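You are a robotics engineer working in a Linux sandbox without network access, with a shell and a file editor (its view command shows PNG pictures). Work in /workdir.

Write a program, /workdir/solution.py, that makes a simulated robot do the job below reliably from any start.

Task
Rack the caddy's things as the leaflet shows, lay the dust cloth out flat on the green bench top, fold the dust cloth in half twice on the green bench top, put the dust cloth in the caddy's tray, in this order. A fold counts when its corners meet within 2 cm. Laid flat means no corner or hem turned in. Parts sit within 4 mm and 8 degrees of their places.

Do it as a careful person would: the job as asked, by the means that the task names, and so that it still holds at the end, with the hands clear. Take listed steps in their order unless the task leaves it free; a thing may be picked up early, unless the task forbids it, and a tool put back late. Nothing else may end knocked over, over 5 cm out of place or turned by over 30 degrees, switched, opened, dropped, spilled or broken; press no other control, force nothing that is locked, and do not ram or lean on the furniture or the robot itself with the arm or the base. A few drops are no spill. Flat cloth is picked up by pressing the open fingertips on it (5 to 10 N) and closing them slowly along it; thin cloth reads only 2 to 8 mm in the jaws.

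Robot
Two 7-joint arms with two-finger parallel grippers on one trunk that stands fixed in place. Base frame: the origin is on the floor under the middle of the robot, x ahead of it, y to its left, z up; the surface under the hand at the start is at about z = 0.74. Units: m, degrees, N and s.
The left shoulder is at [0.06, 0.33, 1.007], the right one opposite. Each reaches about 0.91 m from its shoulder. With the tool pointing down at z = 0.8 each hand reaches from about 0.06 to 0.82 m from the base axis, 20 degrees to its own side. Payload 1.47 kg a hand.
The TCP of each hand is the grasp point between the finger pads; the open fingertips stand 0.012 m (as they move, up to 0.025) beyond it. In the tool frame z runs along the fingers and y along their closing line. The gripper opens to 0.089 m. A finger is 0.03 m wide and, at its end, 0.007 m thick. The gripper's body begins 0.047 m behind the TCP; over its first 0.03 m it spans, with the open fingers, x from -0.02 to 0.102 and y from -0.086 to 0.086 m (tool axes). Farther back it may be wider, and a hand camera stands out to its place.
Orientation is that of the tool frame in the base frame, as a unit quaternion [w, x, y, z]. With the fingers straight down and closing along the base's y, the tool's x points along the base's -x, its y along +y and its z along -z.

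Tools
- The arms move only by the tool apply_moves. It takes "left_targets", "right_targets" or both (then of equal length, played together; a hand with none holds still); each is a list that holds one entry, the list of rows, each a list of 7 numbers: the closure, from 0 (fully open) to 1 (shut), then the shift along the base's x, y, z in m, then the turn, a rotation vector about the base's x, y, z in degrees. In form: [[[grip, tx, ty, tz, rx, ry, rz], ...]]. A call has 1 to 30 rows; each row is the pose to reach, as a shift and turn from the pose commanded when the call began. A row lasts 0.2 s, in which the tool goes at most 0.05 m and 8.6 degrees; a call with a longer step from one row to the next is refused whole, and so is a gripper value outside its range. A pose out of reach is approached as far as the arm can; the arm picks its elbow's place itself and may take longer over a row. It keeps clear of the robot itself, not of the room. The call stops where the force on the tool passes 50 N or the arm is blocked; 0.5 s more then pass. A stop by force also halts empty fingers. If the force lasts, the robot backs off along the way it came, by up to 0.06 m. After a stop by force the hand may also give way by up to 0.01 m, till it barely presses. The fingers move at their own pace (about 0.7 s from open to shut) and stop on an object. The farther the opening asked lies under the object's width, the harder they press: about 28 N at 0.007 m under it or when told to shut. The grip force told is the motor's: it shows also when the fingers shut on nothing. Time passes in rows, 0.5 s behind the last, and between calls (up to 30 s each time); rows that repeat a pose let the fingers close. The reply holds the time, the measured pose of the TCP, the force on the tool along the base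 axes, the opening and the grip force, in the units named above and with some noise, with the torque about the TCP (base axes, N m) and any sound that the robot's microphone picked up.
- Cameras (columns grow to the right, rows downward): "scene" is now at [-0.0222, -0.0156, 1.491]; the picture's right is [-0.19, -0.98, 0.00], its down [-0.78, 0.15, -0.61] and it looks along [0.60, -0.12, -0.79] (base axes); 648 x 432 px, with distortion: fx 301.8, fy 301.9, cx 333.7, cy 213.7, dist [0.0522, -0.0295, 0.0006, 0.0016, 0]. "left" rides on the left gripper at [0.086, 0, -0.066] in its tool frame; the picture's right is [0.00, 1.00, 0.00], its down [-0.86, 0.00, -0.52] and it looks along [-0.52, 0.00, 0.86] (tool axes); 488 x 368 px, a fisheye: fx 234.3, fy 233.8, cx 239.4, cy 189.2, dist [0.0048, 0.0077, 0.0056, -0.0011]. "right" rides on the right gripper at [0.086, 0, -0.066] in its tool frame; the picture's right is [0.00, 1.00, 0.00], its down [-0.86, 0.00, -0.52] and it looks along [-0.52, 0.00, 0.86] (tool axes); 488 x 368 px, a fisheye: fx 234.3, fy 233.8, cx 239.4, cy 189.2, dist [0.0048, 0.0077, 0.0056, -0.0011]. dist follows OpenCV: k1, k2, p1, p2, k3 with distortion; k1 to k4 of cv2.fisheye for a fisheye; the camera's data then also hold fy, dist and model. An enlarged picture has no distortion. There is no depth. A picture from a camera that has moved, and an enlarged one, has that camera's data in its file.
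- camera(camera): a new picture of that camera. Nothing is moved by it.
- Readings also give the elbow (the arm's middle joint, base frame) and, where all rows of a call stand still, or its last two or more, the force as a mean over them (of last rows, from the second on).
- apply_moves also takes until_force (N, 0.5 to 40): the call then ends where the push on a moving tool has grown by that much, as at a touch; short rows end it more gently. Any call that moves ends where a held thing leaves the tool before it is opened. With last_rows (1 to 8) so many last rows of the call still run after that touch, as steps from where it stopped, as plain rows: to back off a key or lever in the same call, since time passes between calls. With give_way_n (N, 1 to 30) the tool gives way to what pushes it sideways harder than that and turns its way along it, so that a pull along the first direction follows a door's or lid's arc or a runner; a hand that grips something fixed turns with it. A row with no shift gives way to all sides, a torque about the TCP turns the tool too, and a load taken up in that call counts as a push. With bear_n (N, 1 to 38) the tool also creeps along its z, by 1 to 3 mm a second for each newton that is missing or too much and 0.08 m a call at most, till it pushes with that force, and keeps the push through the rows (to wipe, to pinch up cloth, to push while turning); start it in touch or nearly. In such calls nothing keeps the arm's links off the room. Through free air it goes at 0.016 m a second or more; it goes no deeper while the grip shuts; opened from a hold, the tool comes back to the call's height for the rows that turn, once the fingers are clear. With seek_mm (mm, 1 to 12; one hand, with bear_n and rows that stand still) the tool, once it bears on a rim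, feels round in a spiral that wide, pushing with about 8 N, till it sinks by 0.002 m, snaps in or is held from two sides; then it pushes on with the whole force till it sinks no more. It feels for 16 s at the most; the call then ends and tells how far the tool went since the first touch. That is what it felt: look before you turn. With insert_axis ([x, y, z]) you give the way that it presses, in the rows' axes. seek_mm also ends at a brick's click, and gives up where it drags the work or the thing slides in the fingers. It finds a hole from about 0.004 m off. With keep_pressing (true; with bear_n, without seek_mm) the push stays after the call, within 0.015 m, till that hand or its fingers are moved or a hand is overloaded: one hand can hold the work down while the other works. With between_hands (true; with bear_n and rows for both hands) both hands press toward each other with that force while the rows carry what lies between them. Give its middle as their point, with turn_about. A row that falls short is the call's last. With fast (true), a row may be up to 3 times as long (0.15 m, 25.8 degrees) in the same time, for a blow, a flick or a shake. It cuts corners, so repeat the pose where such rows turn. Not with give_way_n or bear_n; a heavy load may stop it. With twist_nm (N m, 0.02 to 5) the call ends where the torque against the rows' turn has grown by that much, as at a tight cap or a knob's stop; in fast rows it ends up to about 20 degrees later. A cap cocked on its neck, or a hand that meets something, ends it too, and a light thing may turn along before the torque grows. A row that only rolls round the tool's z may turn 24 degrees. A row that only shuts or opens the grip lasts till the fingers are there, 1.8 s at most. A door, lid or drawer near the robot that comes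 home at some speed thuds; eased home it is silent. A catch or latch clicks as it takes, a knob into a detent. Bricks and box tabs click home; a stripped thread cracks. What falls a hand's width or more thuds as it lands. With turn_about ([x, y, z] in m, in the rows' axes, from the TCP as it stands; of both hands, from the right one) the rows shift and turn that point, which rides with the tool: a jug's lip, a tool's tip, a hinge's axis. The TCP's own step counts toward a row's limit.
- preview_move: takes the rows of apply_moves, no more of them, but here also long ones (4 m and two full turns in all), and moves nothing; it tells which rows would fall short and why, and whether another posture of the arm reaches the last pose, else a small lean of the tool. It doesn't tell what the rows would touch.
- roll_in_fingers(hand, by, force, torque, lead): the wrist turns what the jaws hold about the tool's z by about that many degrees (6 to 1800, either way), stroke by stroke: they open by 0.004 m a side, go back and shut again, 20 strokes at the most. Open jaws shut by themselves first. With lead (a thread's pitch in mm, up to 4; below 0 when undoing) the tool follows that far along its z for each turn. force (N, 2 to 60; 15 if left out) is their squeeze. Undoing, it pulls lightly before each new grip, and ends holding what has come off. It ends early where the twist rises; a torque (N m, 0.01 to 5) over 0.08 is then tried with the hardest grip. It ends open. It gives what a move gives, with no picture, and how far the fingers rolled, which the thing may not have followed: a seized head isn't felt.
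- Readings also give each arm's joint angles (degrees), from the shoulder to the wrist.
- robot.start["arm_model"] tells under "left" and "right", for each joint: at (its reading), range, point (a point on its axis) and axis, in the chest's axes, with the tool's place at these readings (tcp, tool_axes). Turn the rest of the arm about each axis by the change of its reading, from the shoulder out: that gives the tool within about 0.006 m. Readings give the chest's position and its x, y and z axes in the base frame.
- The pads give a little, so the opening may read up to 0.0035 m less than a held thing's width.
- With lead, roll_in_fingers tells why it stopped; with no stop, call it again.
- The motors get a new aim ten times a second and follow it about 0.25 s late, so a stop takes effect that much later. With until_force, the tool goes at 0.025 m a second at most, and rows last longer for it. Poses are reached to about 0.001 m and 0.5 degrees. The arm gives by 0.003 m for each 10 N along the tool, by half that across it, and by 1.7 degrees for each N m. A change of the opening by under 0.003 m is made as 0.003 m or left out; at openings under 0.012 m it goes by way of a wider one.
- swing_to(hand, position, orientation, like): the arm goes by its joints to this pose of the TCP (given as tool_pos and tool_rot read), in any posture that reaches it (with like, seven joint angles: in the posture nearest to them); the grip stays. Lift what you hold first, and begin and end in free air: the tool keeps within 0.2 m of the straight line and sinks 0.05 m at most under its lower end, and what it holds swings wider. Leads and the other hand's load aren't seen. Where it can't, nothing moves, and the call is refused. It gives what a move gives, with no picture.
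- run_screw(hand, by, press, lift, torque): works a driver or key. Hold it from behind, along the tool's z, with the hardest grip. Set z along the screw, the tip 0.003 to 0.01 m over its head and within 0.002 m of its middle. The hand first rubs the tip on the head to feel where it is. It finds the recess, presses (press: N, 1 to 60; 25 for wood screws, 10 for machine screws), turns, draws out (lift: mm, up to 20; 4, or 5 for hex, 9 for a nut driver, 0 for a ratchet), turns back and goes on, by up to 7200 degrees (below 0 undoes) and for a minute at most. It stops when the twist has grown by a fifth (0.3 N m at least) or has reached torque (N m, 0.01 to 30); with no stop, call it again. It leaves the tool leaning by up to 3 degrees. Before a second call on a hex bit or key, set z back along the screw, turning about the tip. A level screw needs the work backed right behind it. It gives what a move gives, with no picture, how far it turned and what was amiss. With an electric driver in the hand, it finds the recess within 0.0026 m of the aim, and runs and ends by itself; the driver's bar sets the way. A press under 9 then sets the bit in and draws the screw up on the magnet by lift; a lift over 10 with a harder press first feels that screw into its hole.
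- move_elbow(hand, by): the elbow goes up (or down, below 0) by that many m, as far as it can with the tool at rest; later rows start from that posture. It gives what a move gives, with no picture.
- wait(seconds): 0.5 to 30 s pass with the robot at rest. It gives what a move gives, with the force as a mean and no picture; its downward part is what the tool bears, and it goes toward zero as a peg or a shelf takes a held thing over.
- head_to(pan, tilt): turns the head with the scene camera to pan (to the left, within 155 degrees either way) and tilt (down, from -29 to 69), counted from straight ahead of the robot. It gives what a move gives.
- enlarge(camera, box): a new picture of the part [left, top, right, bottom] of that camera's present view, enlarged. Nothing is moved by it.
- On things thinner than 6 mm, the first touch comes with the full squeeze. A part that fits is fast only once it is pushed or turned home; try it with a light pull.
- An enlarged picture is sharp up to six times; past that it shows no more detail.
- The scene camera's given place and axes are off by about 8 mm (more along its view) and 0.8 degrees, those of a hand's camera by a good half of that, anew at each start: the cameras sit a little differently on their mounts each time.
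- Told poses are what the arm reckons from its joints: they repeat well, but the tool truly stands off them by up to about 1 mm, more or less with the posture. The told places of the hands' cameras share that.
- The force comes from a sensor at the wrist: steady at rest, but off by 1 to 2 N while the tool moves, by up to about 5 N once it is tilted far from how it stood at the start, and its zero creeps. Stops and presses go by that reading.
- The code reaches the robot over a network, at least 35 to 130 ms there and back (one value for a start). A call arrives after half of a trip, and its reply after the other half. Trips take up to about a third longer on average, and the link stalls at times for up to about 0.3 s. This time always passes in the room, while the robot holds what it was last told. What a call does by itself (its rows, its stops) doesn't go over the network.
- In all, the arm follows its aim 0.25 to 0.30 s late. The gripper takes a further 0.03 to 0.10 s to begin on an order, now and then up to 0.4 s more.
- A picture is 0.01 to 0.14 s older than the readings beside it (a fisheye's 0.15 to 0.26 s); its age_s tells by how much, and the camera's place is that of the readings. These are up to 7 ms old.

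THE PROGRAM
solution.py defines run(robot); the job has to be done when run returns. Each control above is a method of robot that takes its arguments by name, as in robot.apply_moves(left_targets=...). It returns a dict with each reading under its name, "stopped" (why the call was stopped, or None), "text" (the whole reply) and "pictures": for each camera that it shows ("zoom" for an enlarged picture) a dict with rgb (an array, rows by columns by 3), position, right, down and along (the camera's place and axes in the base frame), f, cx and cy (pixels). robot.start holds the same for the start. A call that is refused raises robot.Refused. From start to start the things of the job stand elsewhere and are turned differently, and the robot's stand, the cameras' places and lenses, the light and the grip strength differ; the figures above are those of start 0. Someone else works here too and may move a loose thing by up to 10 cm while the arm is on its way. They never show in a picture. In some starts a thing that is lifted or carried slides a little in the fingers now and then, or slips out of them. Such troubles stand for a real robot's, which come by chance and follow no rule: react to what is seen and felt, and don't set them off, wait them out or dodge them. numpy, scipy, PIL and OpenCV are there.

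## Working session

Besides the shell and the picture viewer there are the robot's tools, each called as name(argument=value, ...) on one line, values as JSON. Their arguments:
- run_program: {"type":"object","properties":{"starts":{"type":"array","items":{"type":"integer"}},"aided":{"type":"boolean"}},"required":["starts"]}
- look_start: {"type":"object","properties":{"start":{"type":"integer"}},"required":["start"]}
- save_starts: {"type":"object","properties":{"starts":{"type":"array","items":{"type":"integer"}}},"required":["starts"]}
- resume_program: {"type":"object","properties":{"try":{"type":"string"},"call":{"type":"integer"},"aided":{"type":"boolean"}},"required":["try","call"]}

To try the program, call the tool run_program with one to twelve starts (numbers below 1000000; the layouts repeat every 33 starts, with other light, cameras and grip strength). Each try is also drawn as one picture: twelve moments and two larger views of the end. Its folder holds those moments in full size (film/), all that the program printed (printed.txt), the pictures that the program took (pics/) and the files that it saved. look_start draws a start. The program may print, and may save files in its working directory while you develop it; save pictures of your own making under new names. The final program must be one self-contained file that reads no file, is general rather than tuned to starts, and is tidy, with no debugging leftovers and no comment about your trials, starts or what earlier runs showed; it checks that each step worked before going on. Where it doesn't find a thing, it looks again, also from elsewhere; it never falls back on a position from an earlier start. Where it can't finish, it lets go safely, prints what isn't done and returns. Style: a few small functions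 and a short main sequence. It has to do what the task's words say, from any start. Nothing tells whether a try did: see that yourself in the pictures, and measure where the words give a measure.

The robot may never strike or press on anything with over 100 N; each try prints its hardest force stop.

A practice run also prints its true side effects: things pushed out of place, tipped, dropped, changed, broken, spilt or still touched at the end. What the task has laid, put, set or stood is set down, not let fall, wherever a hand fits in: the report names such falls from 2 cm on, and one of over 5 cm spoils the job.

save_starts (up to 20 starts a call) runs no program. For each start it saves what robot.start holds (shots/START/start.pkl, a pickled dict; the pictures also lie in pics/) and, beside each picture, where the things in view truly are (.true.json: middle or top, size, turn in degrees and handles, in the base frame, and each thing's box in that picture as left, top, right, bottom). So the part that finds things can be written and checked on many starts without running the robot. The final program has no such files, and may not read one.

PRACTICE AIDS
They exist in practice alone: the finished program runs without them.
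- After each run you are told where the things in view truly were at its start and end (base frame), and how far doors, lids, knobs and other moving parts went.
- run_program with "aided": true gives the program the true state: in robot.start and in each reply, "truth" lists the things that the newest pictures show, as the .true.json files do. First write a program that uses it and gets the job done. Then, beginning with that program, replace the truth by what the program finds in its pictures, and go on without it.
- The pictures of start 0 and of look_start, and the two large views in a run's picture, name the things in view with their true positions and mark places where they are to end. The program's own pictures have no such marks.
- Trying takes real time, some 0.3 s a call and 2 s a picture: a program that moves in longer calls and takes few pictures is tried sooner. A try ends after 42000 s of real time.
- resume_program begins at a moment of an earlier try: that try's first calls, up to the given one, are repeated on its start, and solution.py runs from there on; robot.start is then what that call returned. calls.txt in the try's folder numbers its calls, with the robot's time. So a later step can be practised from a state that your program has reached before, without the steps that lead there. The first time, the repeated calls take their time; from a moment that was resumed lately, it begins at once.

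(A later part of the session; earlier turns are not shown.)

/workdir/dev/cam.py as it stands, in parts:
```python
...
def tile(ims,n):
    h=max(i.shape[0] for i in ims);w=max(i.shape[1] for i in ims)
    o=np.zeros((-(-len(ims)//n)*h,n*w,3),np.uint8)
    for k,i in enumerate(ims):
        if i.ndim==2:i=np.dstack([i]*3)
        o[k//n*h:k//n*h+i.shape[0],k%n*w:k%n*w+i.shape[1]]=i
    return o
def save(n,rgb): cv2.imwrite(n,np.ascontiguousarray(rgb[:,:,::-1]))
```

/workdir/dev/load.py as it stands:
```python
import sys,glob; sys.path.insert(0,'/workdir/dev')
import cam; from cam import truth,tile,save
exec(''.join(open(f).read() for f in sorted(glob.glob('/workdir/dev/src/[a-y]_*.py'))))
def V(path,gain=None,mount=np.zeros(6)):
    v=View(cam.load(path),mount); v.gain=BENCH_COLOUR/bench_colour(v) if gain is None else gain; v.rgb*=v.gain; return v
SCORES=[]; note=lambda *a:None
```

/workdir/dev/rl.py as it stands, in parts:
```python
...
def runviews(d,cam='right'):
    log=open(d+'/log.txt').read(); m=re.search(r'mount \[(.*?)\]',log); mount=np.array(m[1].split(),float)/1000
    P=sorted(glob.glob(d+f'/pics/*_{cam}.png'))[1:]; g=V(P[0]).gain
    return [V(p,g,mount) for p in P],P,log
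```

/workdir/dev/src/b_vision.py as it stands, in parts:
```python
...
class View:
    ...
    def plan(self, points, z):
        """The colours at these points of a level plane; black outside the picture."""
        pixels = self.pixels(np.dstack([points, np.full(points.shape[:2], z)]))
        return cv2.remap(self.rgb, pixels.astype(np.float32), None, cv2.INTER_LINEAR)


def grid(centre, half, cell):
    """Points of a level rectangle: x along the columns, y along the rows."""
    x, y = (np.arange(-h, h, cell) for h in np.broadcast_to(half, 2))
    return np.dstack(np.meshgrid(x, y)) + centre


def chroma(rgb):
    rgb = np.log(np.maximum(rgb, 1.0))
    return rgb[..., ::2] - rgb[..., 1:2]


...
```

```bash
cd /workdir/dev; cat src/f_cloth.py
```

```text
# -------------------------------------------------------- handling the cloth

HEM_GRIP = 0.026  # how much of a hem the fingers take when it juts over the bench's edge
FLAP = 0.021  # from a pinch's middle to the hem beside it
ELBOW_OUT = {"left": [35, 50, 30, 100, -85, 55, -147],  # postures in which a hand can lean far over at the edge
             "right": [-10, 40, 60, 140, -118, 66, 52]}
VIEW_BOX = [60, 40, 420, 280]


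class Zone(NamedTuple):
    """The free part of the bench: its near edge and its middle."""
    edge: float
    y: float


def finger_end(width):
    """How far the fingers stand beyond the TCP at this opening."""
    return np.interp(width, [0, 0.035, 0.05, 0.07, OPEN], [TIP, TIP, 0.0228, 0.0184, 0.012])


def with_width(pose, width, still):
    """The pose at another opening, with the finger on the side still staying where it is."""
    _, closing, fingers = pose.rotation.as_matrix().T
    shift = (closing * np.sign(closing[:2] @ still) * (pose.width - width) / 2
             + fingers * (finger_end(pose.width) - finger_end(width)))
    return pose.moved(shift[:2], shift[2]).but(width=width)


def poses(rig, hands=SIDE):
    return {hand: rig.pose(hand) for hand in hands}


def check_cloth_held(rig, hands):
    if any(rig.gap(hand) < 0.0006 for hand in hands):
        raise Failed("the cloth is not in the fingers")


def withdraw(rig):
    """Takes both hands up and apart."""
    rig.move({hand: in_reach(hand, pose.moved(0.03 * SIDE[hand] * LEFT).but(z=max(pose.z, 0.87))) for hand, pose in poses(rig).items()})
    rig.swing("left", Pose(0.4, 0.45, 1.0, 0))
    rig.swing("right", Pose(0.45, -0.2, 1.02, 0))
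    rig.move({hand: pose.but(width=OPEN) for hand, pose in poses(rig).items()})


def look_down(rig, xy, yaw=0.0):
    pose = Pose(*xy - 0.045 * unit(yaw), 1.045, yaw, *12 * unit(yaw))
    too_far = distance(pose.xy, SHOULDER["right"][:2]) - 0.82
    rig.move({"right": in_reach("right", pose.moved(-max(too_far, 0) * unit(yaw)), unit(yaw))}, rest=1)
    return rig.view("right", VIEW_BOX)


def see_cloth(rig, zone):
    withdraw(rig)
    middle = np.array([zone.edge + CLOTH / 2, zone.y])
    outline = Outline(look_down(rig, middle), middle, BENCH_Z + 0.002)
    rig.seen(outline, zone)
    return outline


def see_packet(rig, zone):
    middle = np.array([zone.edge + 0.05, zone.y + CLOTH / 4])
    outline = Outline(look_down(rig, middle), middle, BENCH_Z + 0.005)
    rig.seen(outline, zone)
    return outline


def pressing(hand, xy, z, yaw, width, lean=0):
    """A pose with both fingertips on the plane z, turned from yaw no more than reaching it takes."""
    for turn in range(0, 40, 4):
        way = unit(wrap(yaw + SIDE[hand] * turn, bearing(hand, xy), 180))
        pose = in_reach(hand, Pose(*xy, z, yaw + SIDE[hand] * turn, *lean * way, width), way, headroom=0.06)
        tilt = np.hypot(pose.lean_x, pose.lean_y)
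        if tilt < 47 and reaches(hand, pose.moved(up=0.06)):
            return pose.moved(up=0.015 * np.sin(np.radians(tilt)))
    raise Failed("the cloth is out of reach")


def touch_down(rig, holds, gap):
    rig.move({hand: [in_reach(hand, hold.but(z=0.88)), hold.moved(up=0.04), hold.moved(up=gap)] for hand, hold in holds.items()})
    for hand, hold in holds.items():
        if not rig.move({hand: hold.moved(up=-0.012)}, step=0.005, until_force=3):
            raise Failed("the fingers felt nothing under them")


def pinch(rig, holds, gap=0.012):
    """Pinches the cloth up with these hands, wider and harder with one that missed it."""
    for force in (8, 10, 12):
        touch_down(rig, holds, gap)
        rig.move(poses(rig, holds), rest=3, bear_n=force)
        rig.move({hand: [pose.but(width=pose.width / 2), pose.but(width=0)] for hand, pose in poses(rig, holds).items()},
                 rest=4, bear_n=force)
        rig.move({hand: pose.moved(up=0.03) for hand, pose in poses(rig, holds).items()}, step=0.015)
        rig.log('pinched', holds)
        holds = {hand: hold.but(width=hold.width + 0.008) for hand, hold in holds.items() if rig.gap(hand) < 0.0006}
        if not holds:
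            return
    raise Failed("the cloth could not be pinched up")


def push_back_leaflet(rig, zone):
    """Nudges the leaflet's stand back where it leaves the cloth no room."""
    for _ in range(3):
        foot = nearest_obstacle(look_down(rig, np.array([zone.edge + CLOTH / 2, zone.y])), zone); note('foot', foot - [X0[0], 0])
        if foot[0] > zone.edge + CLOTH + 0.017:
            return
        start = in_reach("right", Pose(*foot - 0.035 * AWAY, BENCH_Z + 0.008, 90, 30, 0, 0), AWAY, 0.06)
        end = in_reach("right", start.but(x=zone.edge + CLOTH + 0.01), AWAY)
        rig.move({"right": [start.moved(-0.04 * AWAY, 0.1), start]})
        rig.move({"right": end}, until_force=15); rig.log('nudged')
        rig.move({"right": start.moved(-0.04 * AWAY, 0.1)})


def corner_holds(outline, z):
    """Pinches at the two corners of the outline's near hem."""
    return {hand: pressing(hand, outline.corner(NEAR, side) + turned((0.029, -side * inset), outline.yaw), z, outline.yaw + 92, 0.045, lean)
            for (hand, side), inset, lean in zip(SIDE.items(), (0.01, 0.02), (0, 30))}


def hang_and_lay(rig, zone):
    """Hangs the cloth taut from its held corners and lays it toward the robot.

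    The hands open beyond the bench's edge, where the pinched hem can spring out.
    """
    start = poses(rig)
    span = start["left"].xy - start["right"].xy
    middle, half, askew = start["right"].xy + span / 2, distance(span, 0) / 2 - 0.004, wrap(heading(span) - 90)

    def pair(xy, z, half, askew=0.0):
        return {hand: in_reach(hand, Pose(*xy + SIDE[hand] * half * unit(90 + askew), z, 90 * round(pose.yaw / 90) + askew, width=0))
                for hand, pose in start.items()}

    def follow(pairs, **options):
        rig.move({hand: [pair[hand] for pair in pairs] for hand in SIDE}, **options)

    free = np.array([0.52, zone.y])
    rig.move({hand: in_reach(hand, pose.but(z=0.93)) for hand, pose in start.items()}, step=0.035)
    follow([pair(0.7 * middle + 0.3 * free, 1.09, half, 0.6 * askew), pair(free, 1.1, half)], step=0.04)
    check_cloth_held(rig, SIDE)
    follow([pair(free, 1.1, CLOTH / 2)], step=0.005, until_force=2)
    half = distance(rig.pose("left").xy, rig.pose("right").xy) / 2 - 0.003
    rig.log(f'taut {half:.3f}', SIDE)
    way = [pair((zone.edge + x, zone.y) * np.ones(2), z, half) for x, z in ((0.3, 1.06), (0.25, 1.005), (0.02, 0.775), (-0.03, 0.75))]
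    follow(way[:1], step=0.035, rest=1)
    follow(way[1:], step=0.025)
    check_cloth_held(rig, SIDE)
    rig.move({hand: pose.but(width=0.05) for hand, pose in poses(rig).items()}, rest=1)
    rig.move({hand: pose.moved(-0.01 * AWAY, 0.06) for hand, pose in poses(rig).items()}, step=0.02)


def draw(rig, ends, shifts):
    """Presses a fingertip of each of these hands on the cloth and draws it along by its shift, to its end."""
    touch_down(rig, {hand: end.moved(-shifts[hand]) for hand, end in ends.items()}, 0.015)
    rig.move(poses(rig, ends), rest=2, bear_n=5)
    rig.move({hand: pose.moved(shifts[hand]) for hand, pose in poses(rig, ends).items()}, step=0.008, bear_n=5)
    rig.log('drawn', ends)


def draw_in(rig, outline, places):
    """Draws the spread cloth along by its far corners, till these are at their places."""
    ends = {hand: Pose(*places[hand] - (0.024, side * 0.028), BENCH_Z + 0.004, -90 * side, 10, 0, 0) for hand, side in SIDE.items()}
    draw(rig, {hand: in_reach(hand, end, AWAY, 0.06) for hand, end in ends.items()},
         {hand: places[hand] - outline.corner(FAR, side) for hand, side in SIDE.items()})


def spread_cloth(rig, zone, holds):
    """Lays the cloth out flat; gives its outline."""
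    places = {hand: np.array([zone.edge + CLOTH + 0.006, zone.y + side * (CLOTH / 2 - 0.002)]) for hand, side in SIDE.items()}
    pinch(rig, holds, gap=0.03)
    for _ in range(2):
        hang_and_lay(rig, zone)
        outline = see_cloth(rig, zone)
        for _ in range(2):
            draw_in(rig, outline, places)
            outline = see_cloth(rig, zone)
            if all(distance(outline.corner(FAR, side), places[hand]) < 0.012 for hand, side in SIDE.items()):
                break
        if outline.dent() < 0.016:
            return outline
        pinch(rig, corner_holds(outline, BENCH_Z + 0.002))
    raise Failed("the cloth would not lie flat")


def fold_once(rig, zone, outline):
    """Lifts the cloth by its middle line and lays it away from the robot, the right corners jutting over the edge.

    The right hand keeps hold of the crease. Gives the frame of the middle of the hems.
    """
    width = 0.05
    middles = {hand: (outline.corner(NEAR, side) + outline.corner(FAR, side)) / 2 - OFFSET * AWAY for hand, side in SIDE.items()}
    way = heading(middles["left"] - middles["right"])
    pinch(rig, {hand: pressing(hand, middles[hand] - side * FLAP * unit(way), BENCH_Z + 0.002, way + 90 * (side + 1), width)
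                for hand, side in SIDE.items()})
    start, hang = poses(rig), (CLOTH - width) / 2
    half = distance(start["left"].xy, start["right"].xy) / 2
    askew = -7

    def pair(x, z, yaw):
        return {hand: in_reach(hand, Pose(*placed((0, side * half), (zone.edge + x - 0.007, zone.y, yaw)), BENCH_Z + z, yaw - 90 * side, width=0))
                for hand, side in SIDE.items()}

    rig.view("right"); _corners(rig, 'f1a')
    rig.move({hand: in_reach(hand, pose.but(z=BENCH_Z + hang + 0.025)) for hand, pose in start.items()}, step=0.02)
    rig.move(pair(-0.025, hang + 0.02, 0), step=0.025, rest=1)
    way = [pair(*key) for key in ((-0.022, hang - 0.03, 0), (0.03, hang - 0.045, 0), (hang - 0.045, 0.04, askew), (hang, 0.012, askew))]
    rig.move({hand: [step[hand] for step in way] for hand in SIDE}, step=0.02)
    check_cloth_held(rig, SIDE)
    free_crease(rig, "left")
    return np.r_[placed((-hang - 0.003, 0), (zone.edge + hang - 0.007, zone.y, askew)), askew]


def free_crease(rig, hand):
    """Lets a pinched crease go and strokes it down."""
    rig.move({hand: rig.pose(hand).but(width=0.024)}, rest=1)
    pose = rig.pose(hand)
    rig.move({hand: [in_reach(hand, pose.moved(x * AWAY, z)) for x, z in ((0, 0.008), (0.03, 0.012), (0.03, 0.06))]}, step=0.012)


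def grip_hem(rig, hand, zone, y):
    """Comes up under the hems that jut over the edge and shuts on their faces."""
    other_arm = SHOULDER[hand][:2] * (1, -1)
    room = zone.edge - max(0.135, other_arm[0] + 0.034 + np.sqrt(max(CLEAR ** 2 - (y - other_arm[1]) ** 2, 0)))
    lean = np.degrees(np.arcsin(np.clip(room / 0.27, 0.47, 0.77)))  # the wrist has to miss the robot's table and other arm
    hold = Pose(zone.edge - 0.004, y, BENCH_Z + np.interp(lean, (28, 50), (0.008, 0.002)), 90, lean, 0, 0); note('lean', lean)
    wide = with_width(hold, 0.085, -AWAY)
    rig.swing(hand, wide.moved((-0.02, 0.03 * SIDE[hand]), 0.1), ELBOW_OUT[hand])
    note('joints', rig.readings[hand + '_joint angles'])
    rig.move({hand: [wide.moved(x * AWAY, z) for x, z in ((-0.03, 0.07), (-0.03, -0.02), (-0.018, -0.042), (-0.002, -0.042))]}, step=0.02)
    arc = ((-0.002, -0.032), (-0.008, -0.022), (-0.009, -0.013), (-0.003, -0.007), (0, -0.002), (0, 0))
    rig.move({hand: [wide.moved(x * AWAY, z) for x, z in arc]}, step=0.005)
    rig.move({hand: [with_width(hold, width, -AWAY) for width in np.linspace(0.075, 0, 7)]}, rest=2)
    rig.log('hem', [hand]); rig.view(hand); _corners(rig, 'hem')
    check_cloth_held(rig, [hand])


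def free_hem(rig, hand, back):
    """Opens the upper finger and draws the lower one out from under the hems."""
    opened = with_width(rig.pose(hand), 0.03, back)
    rig.move({hand: opened}, rest=1)
    rig.move({hand: [opened.moved(0.015 * back), opened.moved(0.03 * back, 0.02), opened.moved(0.035 * back, 0.06)]}, step=0.01)


def fold_again(rig, zone, strip):
    """Turns the right half of the strip over onto its left half, by its hems and its crease."""
    way = strip[2]
    rig.move({"left": in_reach("left", rig.pose("left").moved(0.08 * LEFT, 0.08))}); note('strip', strip - [X0[0], 0, 0]); rig.peek((zone.edge + 0.1, zone.y), 0.2)
    grip_hem(rig, "left", zone, placed((0, FLAP - CLOTH / 2), strip)[1])
    near, far = rig.pose("left"), rig.pose("right").but(lean_x=0, lean_y=0)

    def mirrored(xy, spring):
        return placed(turned(xy - strip[:2], -way) * (1, -1) + spring, strip)

    near_goal = Pose(*mirrored(near.xy, (0.006, -0.001)), BENCH_Z + 0.016, 270 + 2 * way, *min(near.lean_x, 38) * unit(2 * way), 0)
    far_goal = Pose(*mirrored(far.xy, (0, -0.008)), BENCH_Z + 0.016, far.yaw - 180, width=0)

    def between(start, goal, share, z, turn):
        pose = Pose(*np.add(start, share * np.subtract(goal, start)))
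        return pose.but(z=BENCH_Z + z, yaw=start.yaw + turn * (goal.yaw - start.yaw))

    arch = ((0.02, 0.025, 0.08), (0.1, 0.06, 0.3), (0.25, 0.1, 0.45), (0.5, 0.115, 0.5), (0.75, 0.1, 0.58), (0.9, 0.06, 0.75), (0.97, 0.03, 0.95), (1, 0.016, 1))
    for part in (arch[:4], arch[4:]):
        rig.move({"left": [between(near, near_goal, *key) for key in part],
                  "right": [in_reach("right", between(far, far_goal, *key).moved(-SLACK * np.sin(np.pi * key[2]) * unit(way))) for key in part]}, step=0.02, roll=True)
        rig.log('arch', SIDE)
        rig.peek((zone.edge + 0.08, zone.y + 0.05), 0.15)
    check_cloth_held(rig, SIDE)
    free_crease(rig, "right")
    free_hem(rig, "left", -unit(way))


def draw_to_edge(rig, zone, packet):
    """Draws the folded cloth along till its corners jut over the edge; gives the y of a hold on them."""
    for drawn in range(3):
        y = packet.corner(NEAR, 1)[1] - INSET
        jut = zone.edge - packet.near_side(y); note('jut', jut)
        if jut > HEM_GRIP - 0.005:
            return y
        end = in_reach("right", Pose(zone.edge + 0.022, y - 0.015, BENCH_Z + 0.008, 90, 10, 0, 0), AWAY, 0.06)
        draw(rig, {"right": end}, {"right": (jut - HEM_GRIP) * AWAY})
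        rig.move({"right": rig.pose("right").moved(up=0.04)}, step=0.015)
        packet = see_packet(rig, zone)
    raise Failed("the folded cloth would not slide to the edge")


def lift_packet(rig, zone, y):
    """Takes the folded cloth by its four corners."""
    grip_hem(rig, "right", zone, y)
    hold = rig.pose("right")
    rig.move({"right": [in_reach("right", hold.moved((x, y), z).but(lean_x=min(lean, hold.lean_x))) for x, y, z, lean in
                        ((0.01, 0, 0.04, 50), (0.06, -0.03, 0.13, 35), (0.1, -0.06, 0.23, 20), (0.06, -0.06, 0.35, 15))]}, step=0.02)
    rig.peek((zone.edge + 0.1, hold.y - 0.08), 0.15, 0.98)
    check_cloth_held(rig, ["right"])


def lay_packet(rig, caddy):
    """Lays the hanging packet in the middle of the caddy's tray, with the rack not behind the hand."""
    yaw = min(wrap(caddy[2] + np.array([0, 90, 180]), bearing("right", caddy[:2])), key=lambda yaw: abs(yaw - bearing("right", caddy[:2]) + 25))

    def pose(x, y, z, lean):
        return in_reach("right", Pose(*placed((x, y + CLOTH / 4 - INSET), np.r_[caddy[:2], yaw]), TRAY_Z + z, yaw + 90, *lean * unit(yaw), 0))

    rig.move({"right": [pose(0.05, -0.06, 0.345, 15), pose(0.075, -0.065, 0.22, 15)]}, step=0.025, rest=1); note('lay yaw', yaw, 'bearing', bearing("right", caddy[:2]), 'rack', wrap(caddy[2] + 90 - yaw))
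    rig.peek(caddy[:2], 0.16, 0.8)
    way = ((0.075, -0.065, 0.175, 15), (0.045, -0.052, 0.15, 17), (-0.005, -0.025, 0.1, 20), (-0.035, 0.002, 0.05, 25), (-0.046, 0.004, 0.028, 27), (-0.052, -0.006, 0.012, 28))
    rig.move({"right": [pose(*key) for key in way]}, step=0.015)
    rig.log('laid'); note('joints', rig.readings['right_joint angles']); rig.peek(caddy[:2], 0.16)
    check_cloth_held(rig, ["right"])
    opened = with_width(rig.pose("right"), 0.03, unit(yaw))
    rig.move({"right": opened}, rest=1)
    rig.move({"right": [opened.moved(-0.008 * unit(yaw), 0.015), *(in_reach("right", opened.moved(-0.02 * unit(yaw), z)) for z in (0.06, 0.16))]}, step=0.01)
```

```bash
cd /workdir/dev; cat debug.py; cat rl.py; cat ed.py; cat br.py; ls
```

```text
import os,sys
np.set_printoptions(suppress=True,precision=4,linewidth=200)
START=int('0'+''.join(c for c in os.getcwd().split('start')[-1].split('_')[0] if c.isdigit()))
def note(*a): print(*[round(float(x),4) if isinstance(x,(float,np.floating)) else x for x in a])
def _log(s,tag='',hands=('right',)):
    r=s.readings; print(f"{tag} t={r['t']}",*[f"{h[0]}:{np.round(s.pose(h)[:3],4).tolist()} {np.round(s.pose(h)[3:6]).tolist()} F{r[h+'_contact_force']} T{r[h+'_torque']} w{r[h+'_gripper_width']} g{r[h+'_grip_force']}" for h in hands],r.get('sound',''))
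def _true(s,n): return [t for t in s.readings.get('truth',[]) if t['name']==n]
def _check(s,thing,spot):
    c=[t for t in s.readings.get('truth',[]) if all(w in t['name'] for w in thing.name.split())]
    if c: t=min(c,key=lambda t:distance(t['centre'][:2],spot[:2])); print('  truth',thing.name,'off',((spot[:2]-t['centre'][:2])*1000).round(1),'top',t['foot_top_z'][1],'tip',round(s.pose('right').z,4),'tilt',t['tilt'],'yaw',t['yaw'])
Rig.log=_log; Rig.true=_true; Rig.check=_check
_call=Rig.call
def call(s,tool,**k):
    r=_call(s,tool,**k)
    if r.get('stopped') and 'as much as' not in r['stopped']: print('STOPPED',r['stopped'][:120])
    return r
Rig.call=call
def begin(robot):
    if '/runs/' in os.getcwd(): sys.stdout=open('log.txt','w',buffering=1)
    return Rig(robot)
SCORES=[]
def _items(s): return [t for t in s.readings.get('truth',[]) if any(w in t['name'] for w in('pot','tape','sleeve','sponge')) and 'goal' not in t['name']]
def _audit(s,sv):
    print('survey t',s.readings['t'],'racked',len(sv.racked),'loose',len(sv.loose),' '.join(f"{n[:2]}{'?' if h>0.1 else ''}:{a}/{b}" for n,h,a,b in SCORES if a>0.3)); SCORES.clear()
    T=s.true("caddy's tray")
    if T:
        f=np.r_[T[0]['top'][:2],T[0]['yaw']]; print('  cerr',((sv.frame-f)[:2]*1000).round(1),round(wrap(sv.frame[2]-f[2]),1),'items',' '.join(f"{t['name'][:2]}{tuple(int(round(x)) for x in turned(t['centre'][:2]-f[:2],-f[2])*1000)}".replace(' ','')+(f"T{t['tilt']}" if t['tilt']>3 else '') for t in sorted(_items(s),key=lambda t:t['name'])))
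        for th,sp in sv.loose.items():
            c=[t for t in _items(s) if all(w in t['name'] for w in th.name.split())]
            e=min([distance(t['centre'][:2],sp[:2]) for t in c],default=9)
            if e>0.006: print('  WRONG',th.name,round(e,4))
Rig.audit=_audit
def _corners(s,tag):
    T=s.true('dust cloth')
    if T:
        C=np.array(T[0]['own_corners']); x0=X0[0]
        print(' ',tag,'true',((C-[x0,0,.74])*1000).round().astype(int).tolist(),'top',T[0]['top_z'],'open',T[0]['lies_open'],'spread',round(1000*max(distance(a[:2],b[:2]) for a in C for b in C)))
def _seen(s,o,zone):
    print('seen t',s.readings['t'],'c',((o.centre-[X0[0],0])*1000).round(),'size',(o.size*1000).round(),'yaw',round(o.yaw,1),'area',round(o.area/CLOTH**2,3),'dent',round(o.dent()*1000)); _corners(s,'')
def _peek(s,xy,r,z=0.76):
    if not hasattr(s,'head'): s.head=s.view('scene')
    X=np.r_[xy,z]; u,v=s.head.pixels(X); k=302*r/distance(X,s.head.position)
    s.call('enlarge',camera='scene',box=[int(max(0,u-1.5*k)),int(max(0,v-k)),int(min(648,u+1.5*k)),int(min(432,v+k))]); _corners(s,'peek')
X0=[0]; Rig.seen=_seen; Rig.peek=_peek
_move=Rig.move
def move(s,paths,*a,**k):
    r=_move(s,paths,*a,**k)
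    if not k.get('until_force') and not k.get('bear_n'):
        for h,p in paths.items():
            p=Pose(*np.atleast_2d(p)[-1]); q=s.pose(h); e=distance(p[:3],q[:3]); t=np.degrees((p.rotation*q.rotation.inv()).magnitude())
            if e>0.004 or t>2: print('SHORT',h,sys._getframe(1).f_code.co_name,np.round(p,3),round(e,3),round(t),s.readings[h+'_joint angles'])
    return r
Rig.move=move
def _tray(s,tag):
    T=s.true('dust cloth'); K=s.true("caddy's tray")
    if T and K:
        C=np.array(T[0]['own_corners']); L=np.c_[turned(C[:,:2]-K[0]['top'][:2],-K[0]['yaw']),C[:,2]-.746]
        print(tag,'t',s.readings['t'],'true',(L*1000).round().astype(int).tolist(),'top',T[0]['top_z'],'open',T[0]['lies_open'],'spread',round(1000*max(distance(a,b) for a in C for b in C)))
from load import *
import re,json
np.set_printoptions(suppress=True,precision=4,linewidth=200)

def runviews(d,cam='right'):
    log=open(d+'/log.txt').read(); m=re.search(r'mount \[(.*?)\]',log); mount=np.array(m[1].split(),float)/1000
    P=sorted(glob.glob(d+f'/pics/*_{cam}.png'))[1:]; g=V(P[0]).gain
    return [V(p,g,mount) for p in P],P,log
def sub(f,a,b,n=1):
    f='/workdir/dev/'+(f if '.' in f else {'a':'src/a_base','b':'src/b_vision','c':'src/c_caddy','d':'src/d_rack','e':'src/e_sight','f':'src/f_cloth','g':'src/g_job'}[f]+'.py')
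    s=open(f).read(); assert s.count(a)>=1,(f,a); open(f,'w').write(s.replace(a,b,n))
def func(f,name,new):
    import re
    f='/workdir/dev/src/'+{'a':'a_base','b':'b_vision','c':'c_caddy','d':'d_rack','e':'e_sight','f':'f_cloth','g':'g_job'}[f]+'.py'
    s=open(f).read(); m=re.search(r'^def '+name+r'\(.*?(?=^\n\n|\Z)',s,re.S|re.M); assert m,name
    open(f,'w').write(s[:m.start()]+new.lstrip('\n')+s[m.end():])
"""br.py RUN [starts] [v]: one-glance log of whole runs"""
import sys,glob,re,json,numpy as np
run=sys.argv[1]; sel=sys.argv[2].split(',') if len(sys.argv)>2 and sys.argv[2] else None; verbose=len(sys.argv)>3
def rel(l):
    C=np.array(json.loads(re.search(r'true (\[\[.*?\]\])',l)[1])); sp=max(np.linalg.norm(a-b) for a in C for b in C)
    f=lambda v:f'{v[0]},{v[1]}'+(f',z{v[2]}' if abs(v[2])>9 else '')
    if sp>300 and np.linalg.norm(C[0]-C[1])<100: return f'[{f(C[1])} {f(C[0]-C[1])} | {f(C[2])} {f(C[3]-C[2])}]'
    if sp>300: return 'flat'
    return f'[{f(C[1])}: {f(C[0]-C[1])} {f(C[2]-C[1])} {f(C[3]-C[1])}]={sp:.0f}'
for d in sorted(glob.glob(f'/workdir/runs/{run}_start*'),key=lambda d:(open(d+'/log.txt').readline(),d)):
    s=d.split('start')[1]
    if sel and s not in sel: continue
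    L=open(d+'/log.txt').read().split('\n'); out=[f'== {s}({int(s)%33}) '+(L[0][8:] if L[0].startswith('VAR') else '')]; last=''; seen=''; stage=''
    takes=sum(l.startswith('take') for l in L); ins=sum(l.startswith('insert') for l in L); out.append(f'take{takes} ins{ins}')
    for l in L:
        if re.match(r'(RACKING FAILED|FAILED|PUT BACK|LOST|NOT WHERE|STOPPED|Traceback|NOTE)',l): out.append('!'+re.sub(r'STOPPED ','',l)[:70]) if 'left the tool' not in l else out.append('~') if out[-1]!='~' else 0
        elif l.startswith('nudged'): out.append('nudged')
        elif l.startswith('taut'): out.append('lay')
        elif l.startswith('seen'): seen=l; out.append('d'+l.split('dent ')[1]) if not stage else 0
        elif l.startswith('strip'): stage='strip'; out.append('\n  strip '+str((np.array(re.findall(r'-?[\d.]+',l),float)[:2]*1000).round().astype(int)))
        elif l.startswith('drag '): out.append('drag'+str(np.array(re.findall(r'-?[\d.]+',l),float).round().astype(int)))
        elif l.startswith('lay yaw'): out.append('lay%d/%d/%d'%tuple(map(float,re.findall(r'-?[\d.]+',l))))
        elif re.match(r'  peek',l):
            if stage=='strip': out.append(rel(l)); stage='fold'
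            elif verbose: out.append('p'+rel(l))
        elif re.match(r'  hem true',l) and verbose: out.append('h'+rel(l))
        elif re.match(r'   ?true',l): last=l
        elif l in('FOLD2','EVEN','PUSHED'): out.append(('\n  ' if l=='FOLD2' else '')+l[0]+(rel(last) if last else '')+' '+re.sub(r'[ .]+',' ',re.search(r'size \[(.*?)\]',seen)[1]).strip().replace(' ','x'))
        elif re.match('INTRAY|HOME',l): out.append(l[0]+(rel(l) if l[0]=='I' else '='+l.split()[-1])+' o'+re.search(r'open 0(\S+)',l)[1])
    print(*out)
br.py
brief.py
build.sh
bundle.py
cam.py
cl0.py
cl1.py
cl2.py
cl3.py
cl4.py
cz.py
debug.py
ed.py
f_cloth_019.py
f_cloth_020.py
f_cloth_021.py
f_cloth_023.py
f_cloth_024.py
f_cloth_025.py
fake.py
kcheck.py
kin.py
l.py
lib0.py
load.py
logs.sh
m_14.py
m_all.py
m_cloth.py
m_kin.py
m_rack.py
maps.py
multi.py
pc.py
pf.py
pk.py
plans.py
py
rl.py
sheet.py
show.py
src
st.py
st2.py
st3.py
st4.py
st5.py
st6.py
st7.py
t1.py
t2.py
t3.py
x.sh
zi.py
```

```bash
cd /workdir; cat dev/load.py; ls runs/027_start70/pics | tail -20; tail -30 runs/027_start70/log.txt | cut -c1-250
```

```text
import sys,glob; sys.path.insert(0,'/workdir/dev')
import cam; from cam import truth,tile,save
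exec(''.join(open(f).read() for f in sorted(glob.glob('/workdir/dev/src/[a-y]_*.py'))))
def V(path,gain=None,mount=np.zeros(6)):
    v=View(cam.load(path),mount); v.gain=BENCH_COLOUR/bench_colour(v) if gain is None else gain; v.rgb*=v.gain; return v
SCORES=[]; note=lambda *a:None
159_right.json
159_right.png
169_right.json
169_right.png
171_zoom.json
171_zoom.png
173_zoom.json
173_zoom.png
176_zoom.json
176_zoom.png
200_zoom.json
200_zoom.png
212_zoom.json
212_zoom.png
224_zoom.json
224_zoom.png
227_scene.json
227_scene.png
228_right.json
228_right.png
  cerr [-1.3  1.7] 0.1 items bl(-71,146) gr(0,146) pu(-36,203) re(73,145) ro(91,202) ro(-90,204) sa(31,204) ye(-36,203)
RACKED 232.2
caddy [  0.6427  -0.2019 164.9731] 0.7041
wall [ 0.042  -0.1145] shift [ 0.    -0.247] lever 0.004 t=243.3 r:[0.6314, -0.0806, 0.7618] [165.0, 0.0, 0.0] F[0.2, 1.1, 0.4] T[0.02, 0.04, -0.07] w0.006 g27.4 
slid t=248.1 r:[0.6318, -0.3245, 0.7615] [165.0, -0.0, 0.0] F[0.0, 4.0, 0.8] T[0.15, 0.3, 0.04] w0.006 g27.7 
caddy [  0.6387  -0.4466 165.4749] 0.8
survey t 256.6 racked 8 loose 0 pu:0.84/1.0 sp:0.79/1.0 sl:0.68/1.0 sl:0.72/1.0 bl:0.83/1.0 gr:0.77/1.0 re:0.8/1.0
  cerr [-1.3  0.4] 0.5 items bl(-73,146) gr(1,146) pu(-35,203) re(74,146) ro(91,202) ro(-90,202) sa(32,202) ye(-36,203)
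zone 0.4 -0.105 true 0.401
foot [ 0.427 -0.186]
SHORT left pinch [  0.509   0.32    0.776 121.434   0.144  -0.212   0.   ] 0.005 0 [-4.5, 12.5, 5.6, 133.1, -1.8, 34.8, 123.8]
SHORT right pinch [  0.565   0.165   0.783 121.453 -14.958  26.199   0.   ] 0.008 1 [18.0, 61.2, 30.4, 63.5, 4.4, 57.6, -90.3]
pinched t=290.4 l:[0.5071, 0.3204, 0.7717] [121.0, -0.0, -0.0] F[-0.2, -0.1, -0.6] T[0.02, -0.03, 0.0] w0.0027 g3.3 r:[0.5623, 0.1629, 0.7753] [121.0, -15.0, 26.0] F[0.2, 0.3, -0.5] T[-0.02, 0.06, 0.03] w0.0027 g27.8 
taut 0.138 t=298.6 l:[0.5202, 0.0371, 1.1005] [90.0, 0.0, -0.0] F[-0.1, -1.0, 0.1] T[0.05, -0.01, 0.01] w0.0027 g3.6 r:[0.5206, -0.2456, 1.0995] [90.0, -0.0, -0.0] F[-0.1, 0.6, 0.1] T[0.04, -0.01, 0.03] w0.0027 g27.6 
seen t 318.4 c [ 126. -148.] size [250. 339.] yaw 3.4 area 0.769 dent 90
   true [[259, 49, 1], [-12, 37, -71], [-22, -287, -69], [255, -293, 1]] top 0.746 open 0.82 spread 438
SHORT right touch_down [ 0.752 -0.427  0.759 90.    10.     0.     0.   ] 0.007 1 [-9.8, 49.1, 1.9, 77.3, -0.1, 43.3, -98.3]
drawn t=331.8 l:[0.7231, 0.0345, 0.7421] [-90.0, 10.0, -0.0] F[-1.5, -0.3, 4.1] T[0.07, -0.01, 0.02] w0.0 g22.5 r:[0.7303, -0.2432, 0.7463] [90.0, 11.0, 0.0] F[-0.9, 1.8, 5.8] T[0.06, -0.02, 0.0] w0.0 g20.7 
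SHORT right withdraw [ 0.73  -0.273  0.87  90.    10.873  0.     0.   ] 0.007 0 [3.0, 34.7, 2.5, 84.7, -3.3, 50.1, -83.0]
seen t 343.4 c [143. -71.] size [324. 314.] yaw -12.3 area 0.841 dent 51
   true [[350, 52, 1], [21, 125, 1], [-26, -202, -45], [247, -216, 1]] top 0.773 open 0.92 spread 454
drawn t=355.3 l:[0.7248, 0.0329, 0.7418] [-90.0, 11.0, -0.0] F[-0.2, -1.9, 4.9] T[0.03, -0.01, 0.03] w0.0 g22.6 r:[0.7217, -0.2403, 0.7419] [90.0, 10.0, 0.0] F[-1.2, 4.0, 3.8] T[0.02, 0.02, -0.04] w0.0 g22.5 
SHORT left withdraw [  0.725   0.063   0.87  -89.837  10.631  -0.228   0.   ] 0.007 0 [12.1, 47.5, 18.6, 65.1, -20.6, 60.8, -57.2]
SHORT right withdraw [ 0.722 -0.27   0.87  90.163 10.308  0.258  0.   ] 0.005 0 [-0.5, 33.7, 7.1, 85.8, -6.1, 50.8, -81.6]
seen t 367.5 c [164. -89.] size [328. 325.] yaw -6.4 area 0.96 dent 15
   true [[350, 66, 1], [22, 102, 1], [-17, -235, 1], [310, -258, 1]] top 0.766 open 0.97 spread 475
FLAT
STOPPED stopped in row 16 (right hand): the force on the tool passed its limit at 50 N (the readings are from after the stop); t
FAILED stopped in row 16 (right hand): the force on the tool passed its limit at 50 N (the readings are from after the stop); the commanded pose is now the measured one
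fail t=371.6 l:[0.5838, 0.0604, 0.773] [-90.0, -0.0, 0.0] F[-1.2, -1.1, -1.3] T[0.15, -0.15, 0.01] w0.05 g0.1 r:[0.5829, -0.3231, 0.7739] [90.0, -0.0, -0.0] F[-1.3, -0.2, 4.1] T[-0.04, 0.17, 0.0] w0.0504 g1.2 
```

```bash
cd /workdir/dev; cat plans.py; cat > l.py <<'E'
from rl import *
d='/workdir/runs/027_start70'
vs,P,log=runviews(d)
Z=sorted(glob.glob(d+'/pics/*_zoom.png')); print([z[-12:] for z in Z])
g=vs[0].gain; m=vs[0].mount
ims=[]
for z in Z[-4:]:
    v=V(z,g,m); pts=grid((0.57,-0.15),0.35,0.002); p=v.plan(pts,0.742)
    c=chroma(cv2.GaussianBlur(p,(0,0),1))
    ims.append(np.clip(p,0,255).transpose(1,0,2)[::-1,::-1])
    ims.append(np.dstack([np.clip(-c[...,1]*150,0,255)]*3).transpose(1,0,2)[::-1,::-1])
save(tile(ims,4),'/tmp/a.png')
E
./py l.py; sed -n 1,60p cam.py
```

```text
"""plans.py RUN starts(comma) idx(comma) ncols scale: plan views of look_down pictures"""
from rl import *
import sys
from cam import tile
ims=[]; run=sys.argv[1]
for s in sys.argv[2].split(','):
    d=f'/workdir/runs/{run}_start{s}'; log=open(d+'/log.txt').read()
    mount=np.array(re.search(r'mount \[(.*?)\]',log)[1].split(),float)/1000
    g=V(sorted(glob.glob(d+'/pics/*_right.png'))[1]).gain
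    Z=[(z,json.load(open(z[:-4]+'.json'))) for z in sorted(glob.glob(d+'/pics/*_zoom.png'))]
    Z=[(z,j) for z,j in Z if j['position'][2]<1.3]
    for i in map(int,sys.argv[3].split(',')):
        if i>=len(Z): ims.append(np.zeros_like(ims[-1])); continue
        z,j=Z[i]; v=V(z,g,mount); c=np.array(j['position'][:2])+np.array(j['along'][:2])/-j['along'][2]*(j['position'][2]-.74)*.6
        try: c=Outline(v,c,.745).centre
        except Exception: pass
        r=float(sys.argv[6]) if len(sys.argv)>6 else .22
        P=grid(c,r,.001/float(sys.argv[5])); im=v.plan(P,.745).clip(0,255).astype(np.uint8)[...,::-1].transpose(1,0,2)[::-1,::-1].copy()
        cv2.putText(im,f"{s}:{z.split('/')[-1][:3]}",(3,14),0,0.45,(0,255,255),1); ims.append(im)
cv2.imwrite('/tmp/a.png',tile(ims,int(sys.argv[4])))
['171_zoom.png', '173_zoom.png', '176_zoom.png', '200_zoom.png', '212_zoom.png', '224_zoom.png']
import numpy as np, cv2, json, pickle, glob
def load(path):
    path=path[:-4] if path.endswith('.png') else path
    p=json.load(open(path+'.json'))
    for k in('position','right','down','along','dist'):
        if k in p:p[k]=np.array(p[k])
    p['rgb']=cv2.imread(path+'.png')[:,:,::-1].copy();return p
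def project(p,X):
    d=np.asarray(X,float)-p['position'];z=d@p['along'];x=d@p['right']/z;y=d@p['down']/z
    m=p.get('model');k=p.get('dist')
    if m=='fisheye':
        r=np.hypot(x,y)+1e-12;t=np.arctan2(r*np.abs(z),z);t2=t*t;s=np.sign(z)*t*(1+t2*(k[0]+t2*(k[1]+t2*(k[2]+t2*k[3]))))/r;x=x*s;y=y*s
    elif m=='radial':
        r2=np.minimum(x*x+y*y,2.5);s=1+r2*(k[0]+r2*(k[1]+r2*k[4]));x,y=x*s+2*k[2]*x*y+k[3]*(r2+2*x*x),y*s+k[2]*(r2+2*y*y)+2*k[3]*x*y
    return np.stack([p['cx']+p['f']*x,p['cy']+p.get('fy',p['f'])*y],-1)
def ortho(p,x0,x1,y0,y1,z,res):
    X,Y=np.meshgrid(np.arange(x1,x0,-res),np.arange(y1,y0,-res),indexing='ij')
    u=project(p,np.stack([X,Y,np.full_like(X,z)],-1)).astype(np.float32)
    return cv2.remap(p['rgb'],u[...,0],u[...,1],cv2.INTER_LINEAR)
def truth(i):
    th={}
    for c in('scene','left','right'):
        for t in json.load(open(f'/workdir/shots/{i%33}/pics/000_{c}.true.json'))['things']:
            th[(t['name'],tuple(t.get('centre',t.get('top'))))]=t
    o={}
    for (n,_),t in th.items(): o[n if n not in o else n+'2']=t
    return o
def tile(ims,n):
    h=max(i.shape[0] for i in ims);w=max(i.shape[1] for i in ims)
    o=np.zeros((-(-len(ims)//n)*h,n*w,3),np.uint8)
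    for k,i in enumerate(ims):
        if i.ndim==2:i=np.dstack([i]*3)
        o[k//n*h:k//n*h+i.shape[0],k%n*w:k%n*w+i.shape[1]]=i
    return o
def save(n,rgb): cv2.imwrite(n,np.ascontiguousarray(rgb[:,:,::-1]))Traceback (most recent call last):
  File "/workdir/dev/l.py", line 12, in <module>
    save(tile(ims,4),'/tmp/a.png')
    ~~~~^^^^^^^^^^^^^^^^^^^^^^^^^^
  File "/workdir/dev/cam.py", line 35, in save
    def save(n,rgb): cv2.imwrite(n,np.ascontiguousarray(rgb[:,:,::-1]))
                                                        ~~~^^^^^^^^^^
TypeError: string indices must be integers, not 'tuple'
```

```bash
cd /workdir/dev; sed -i "s#save(tile(ims,4),'/tmp/a.png')#save('/tmp/a.png',tile(ims,4))#" l.py; ./py l.py
```

```text
['171_zoom.png', '173_zoom.png', '176_zoom.png', '200_zoom.png', '212_zoom.png', '224_zoom.png']
```

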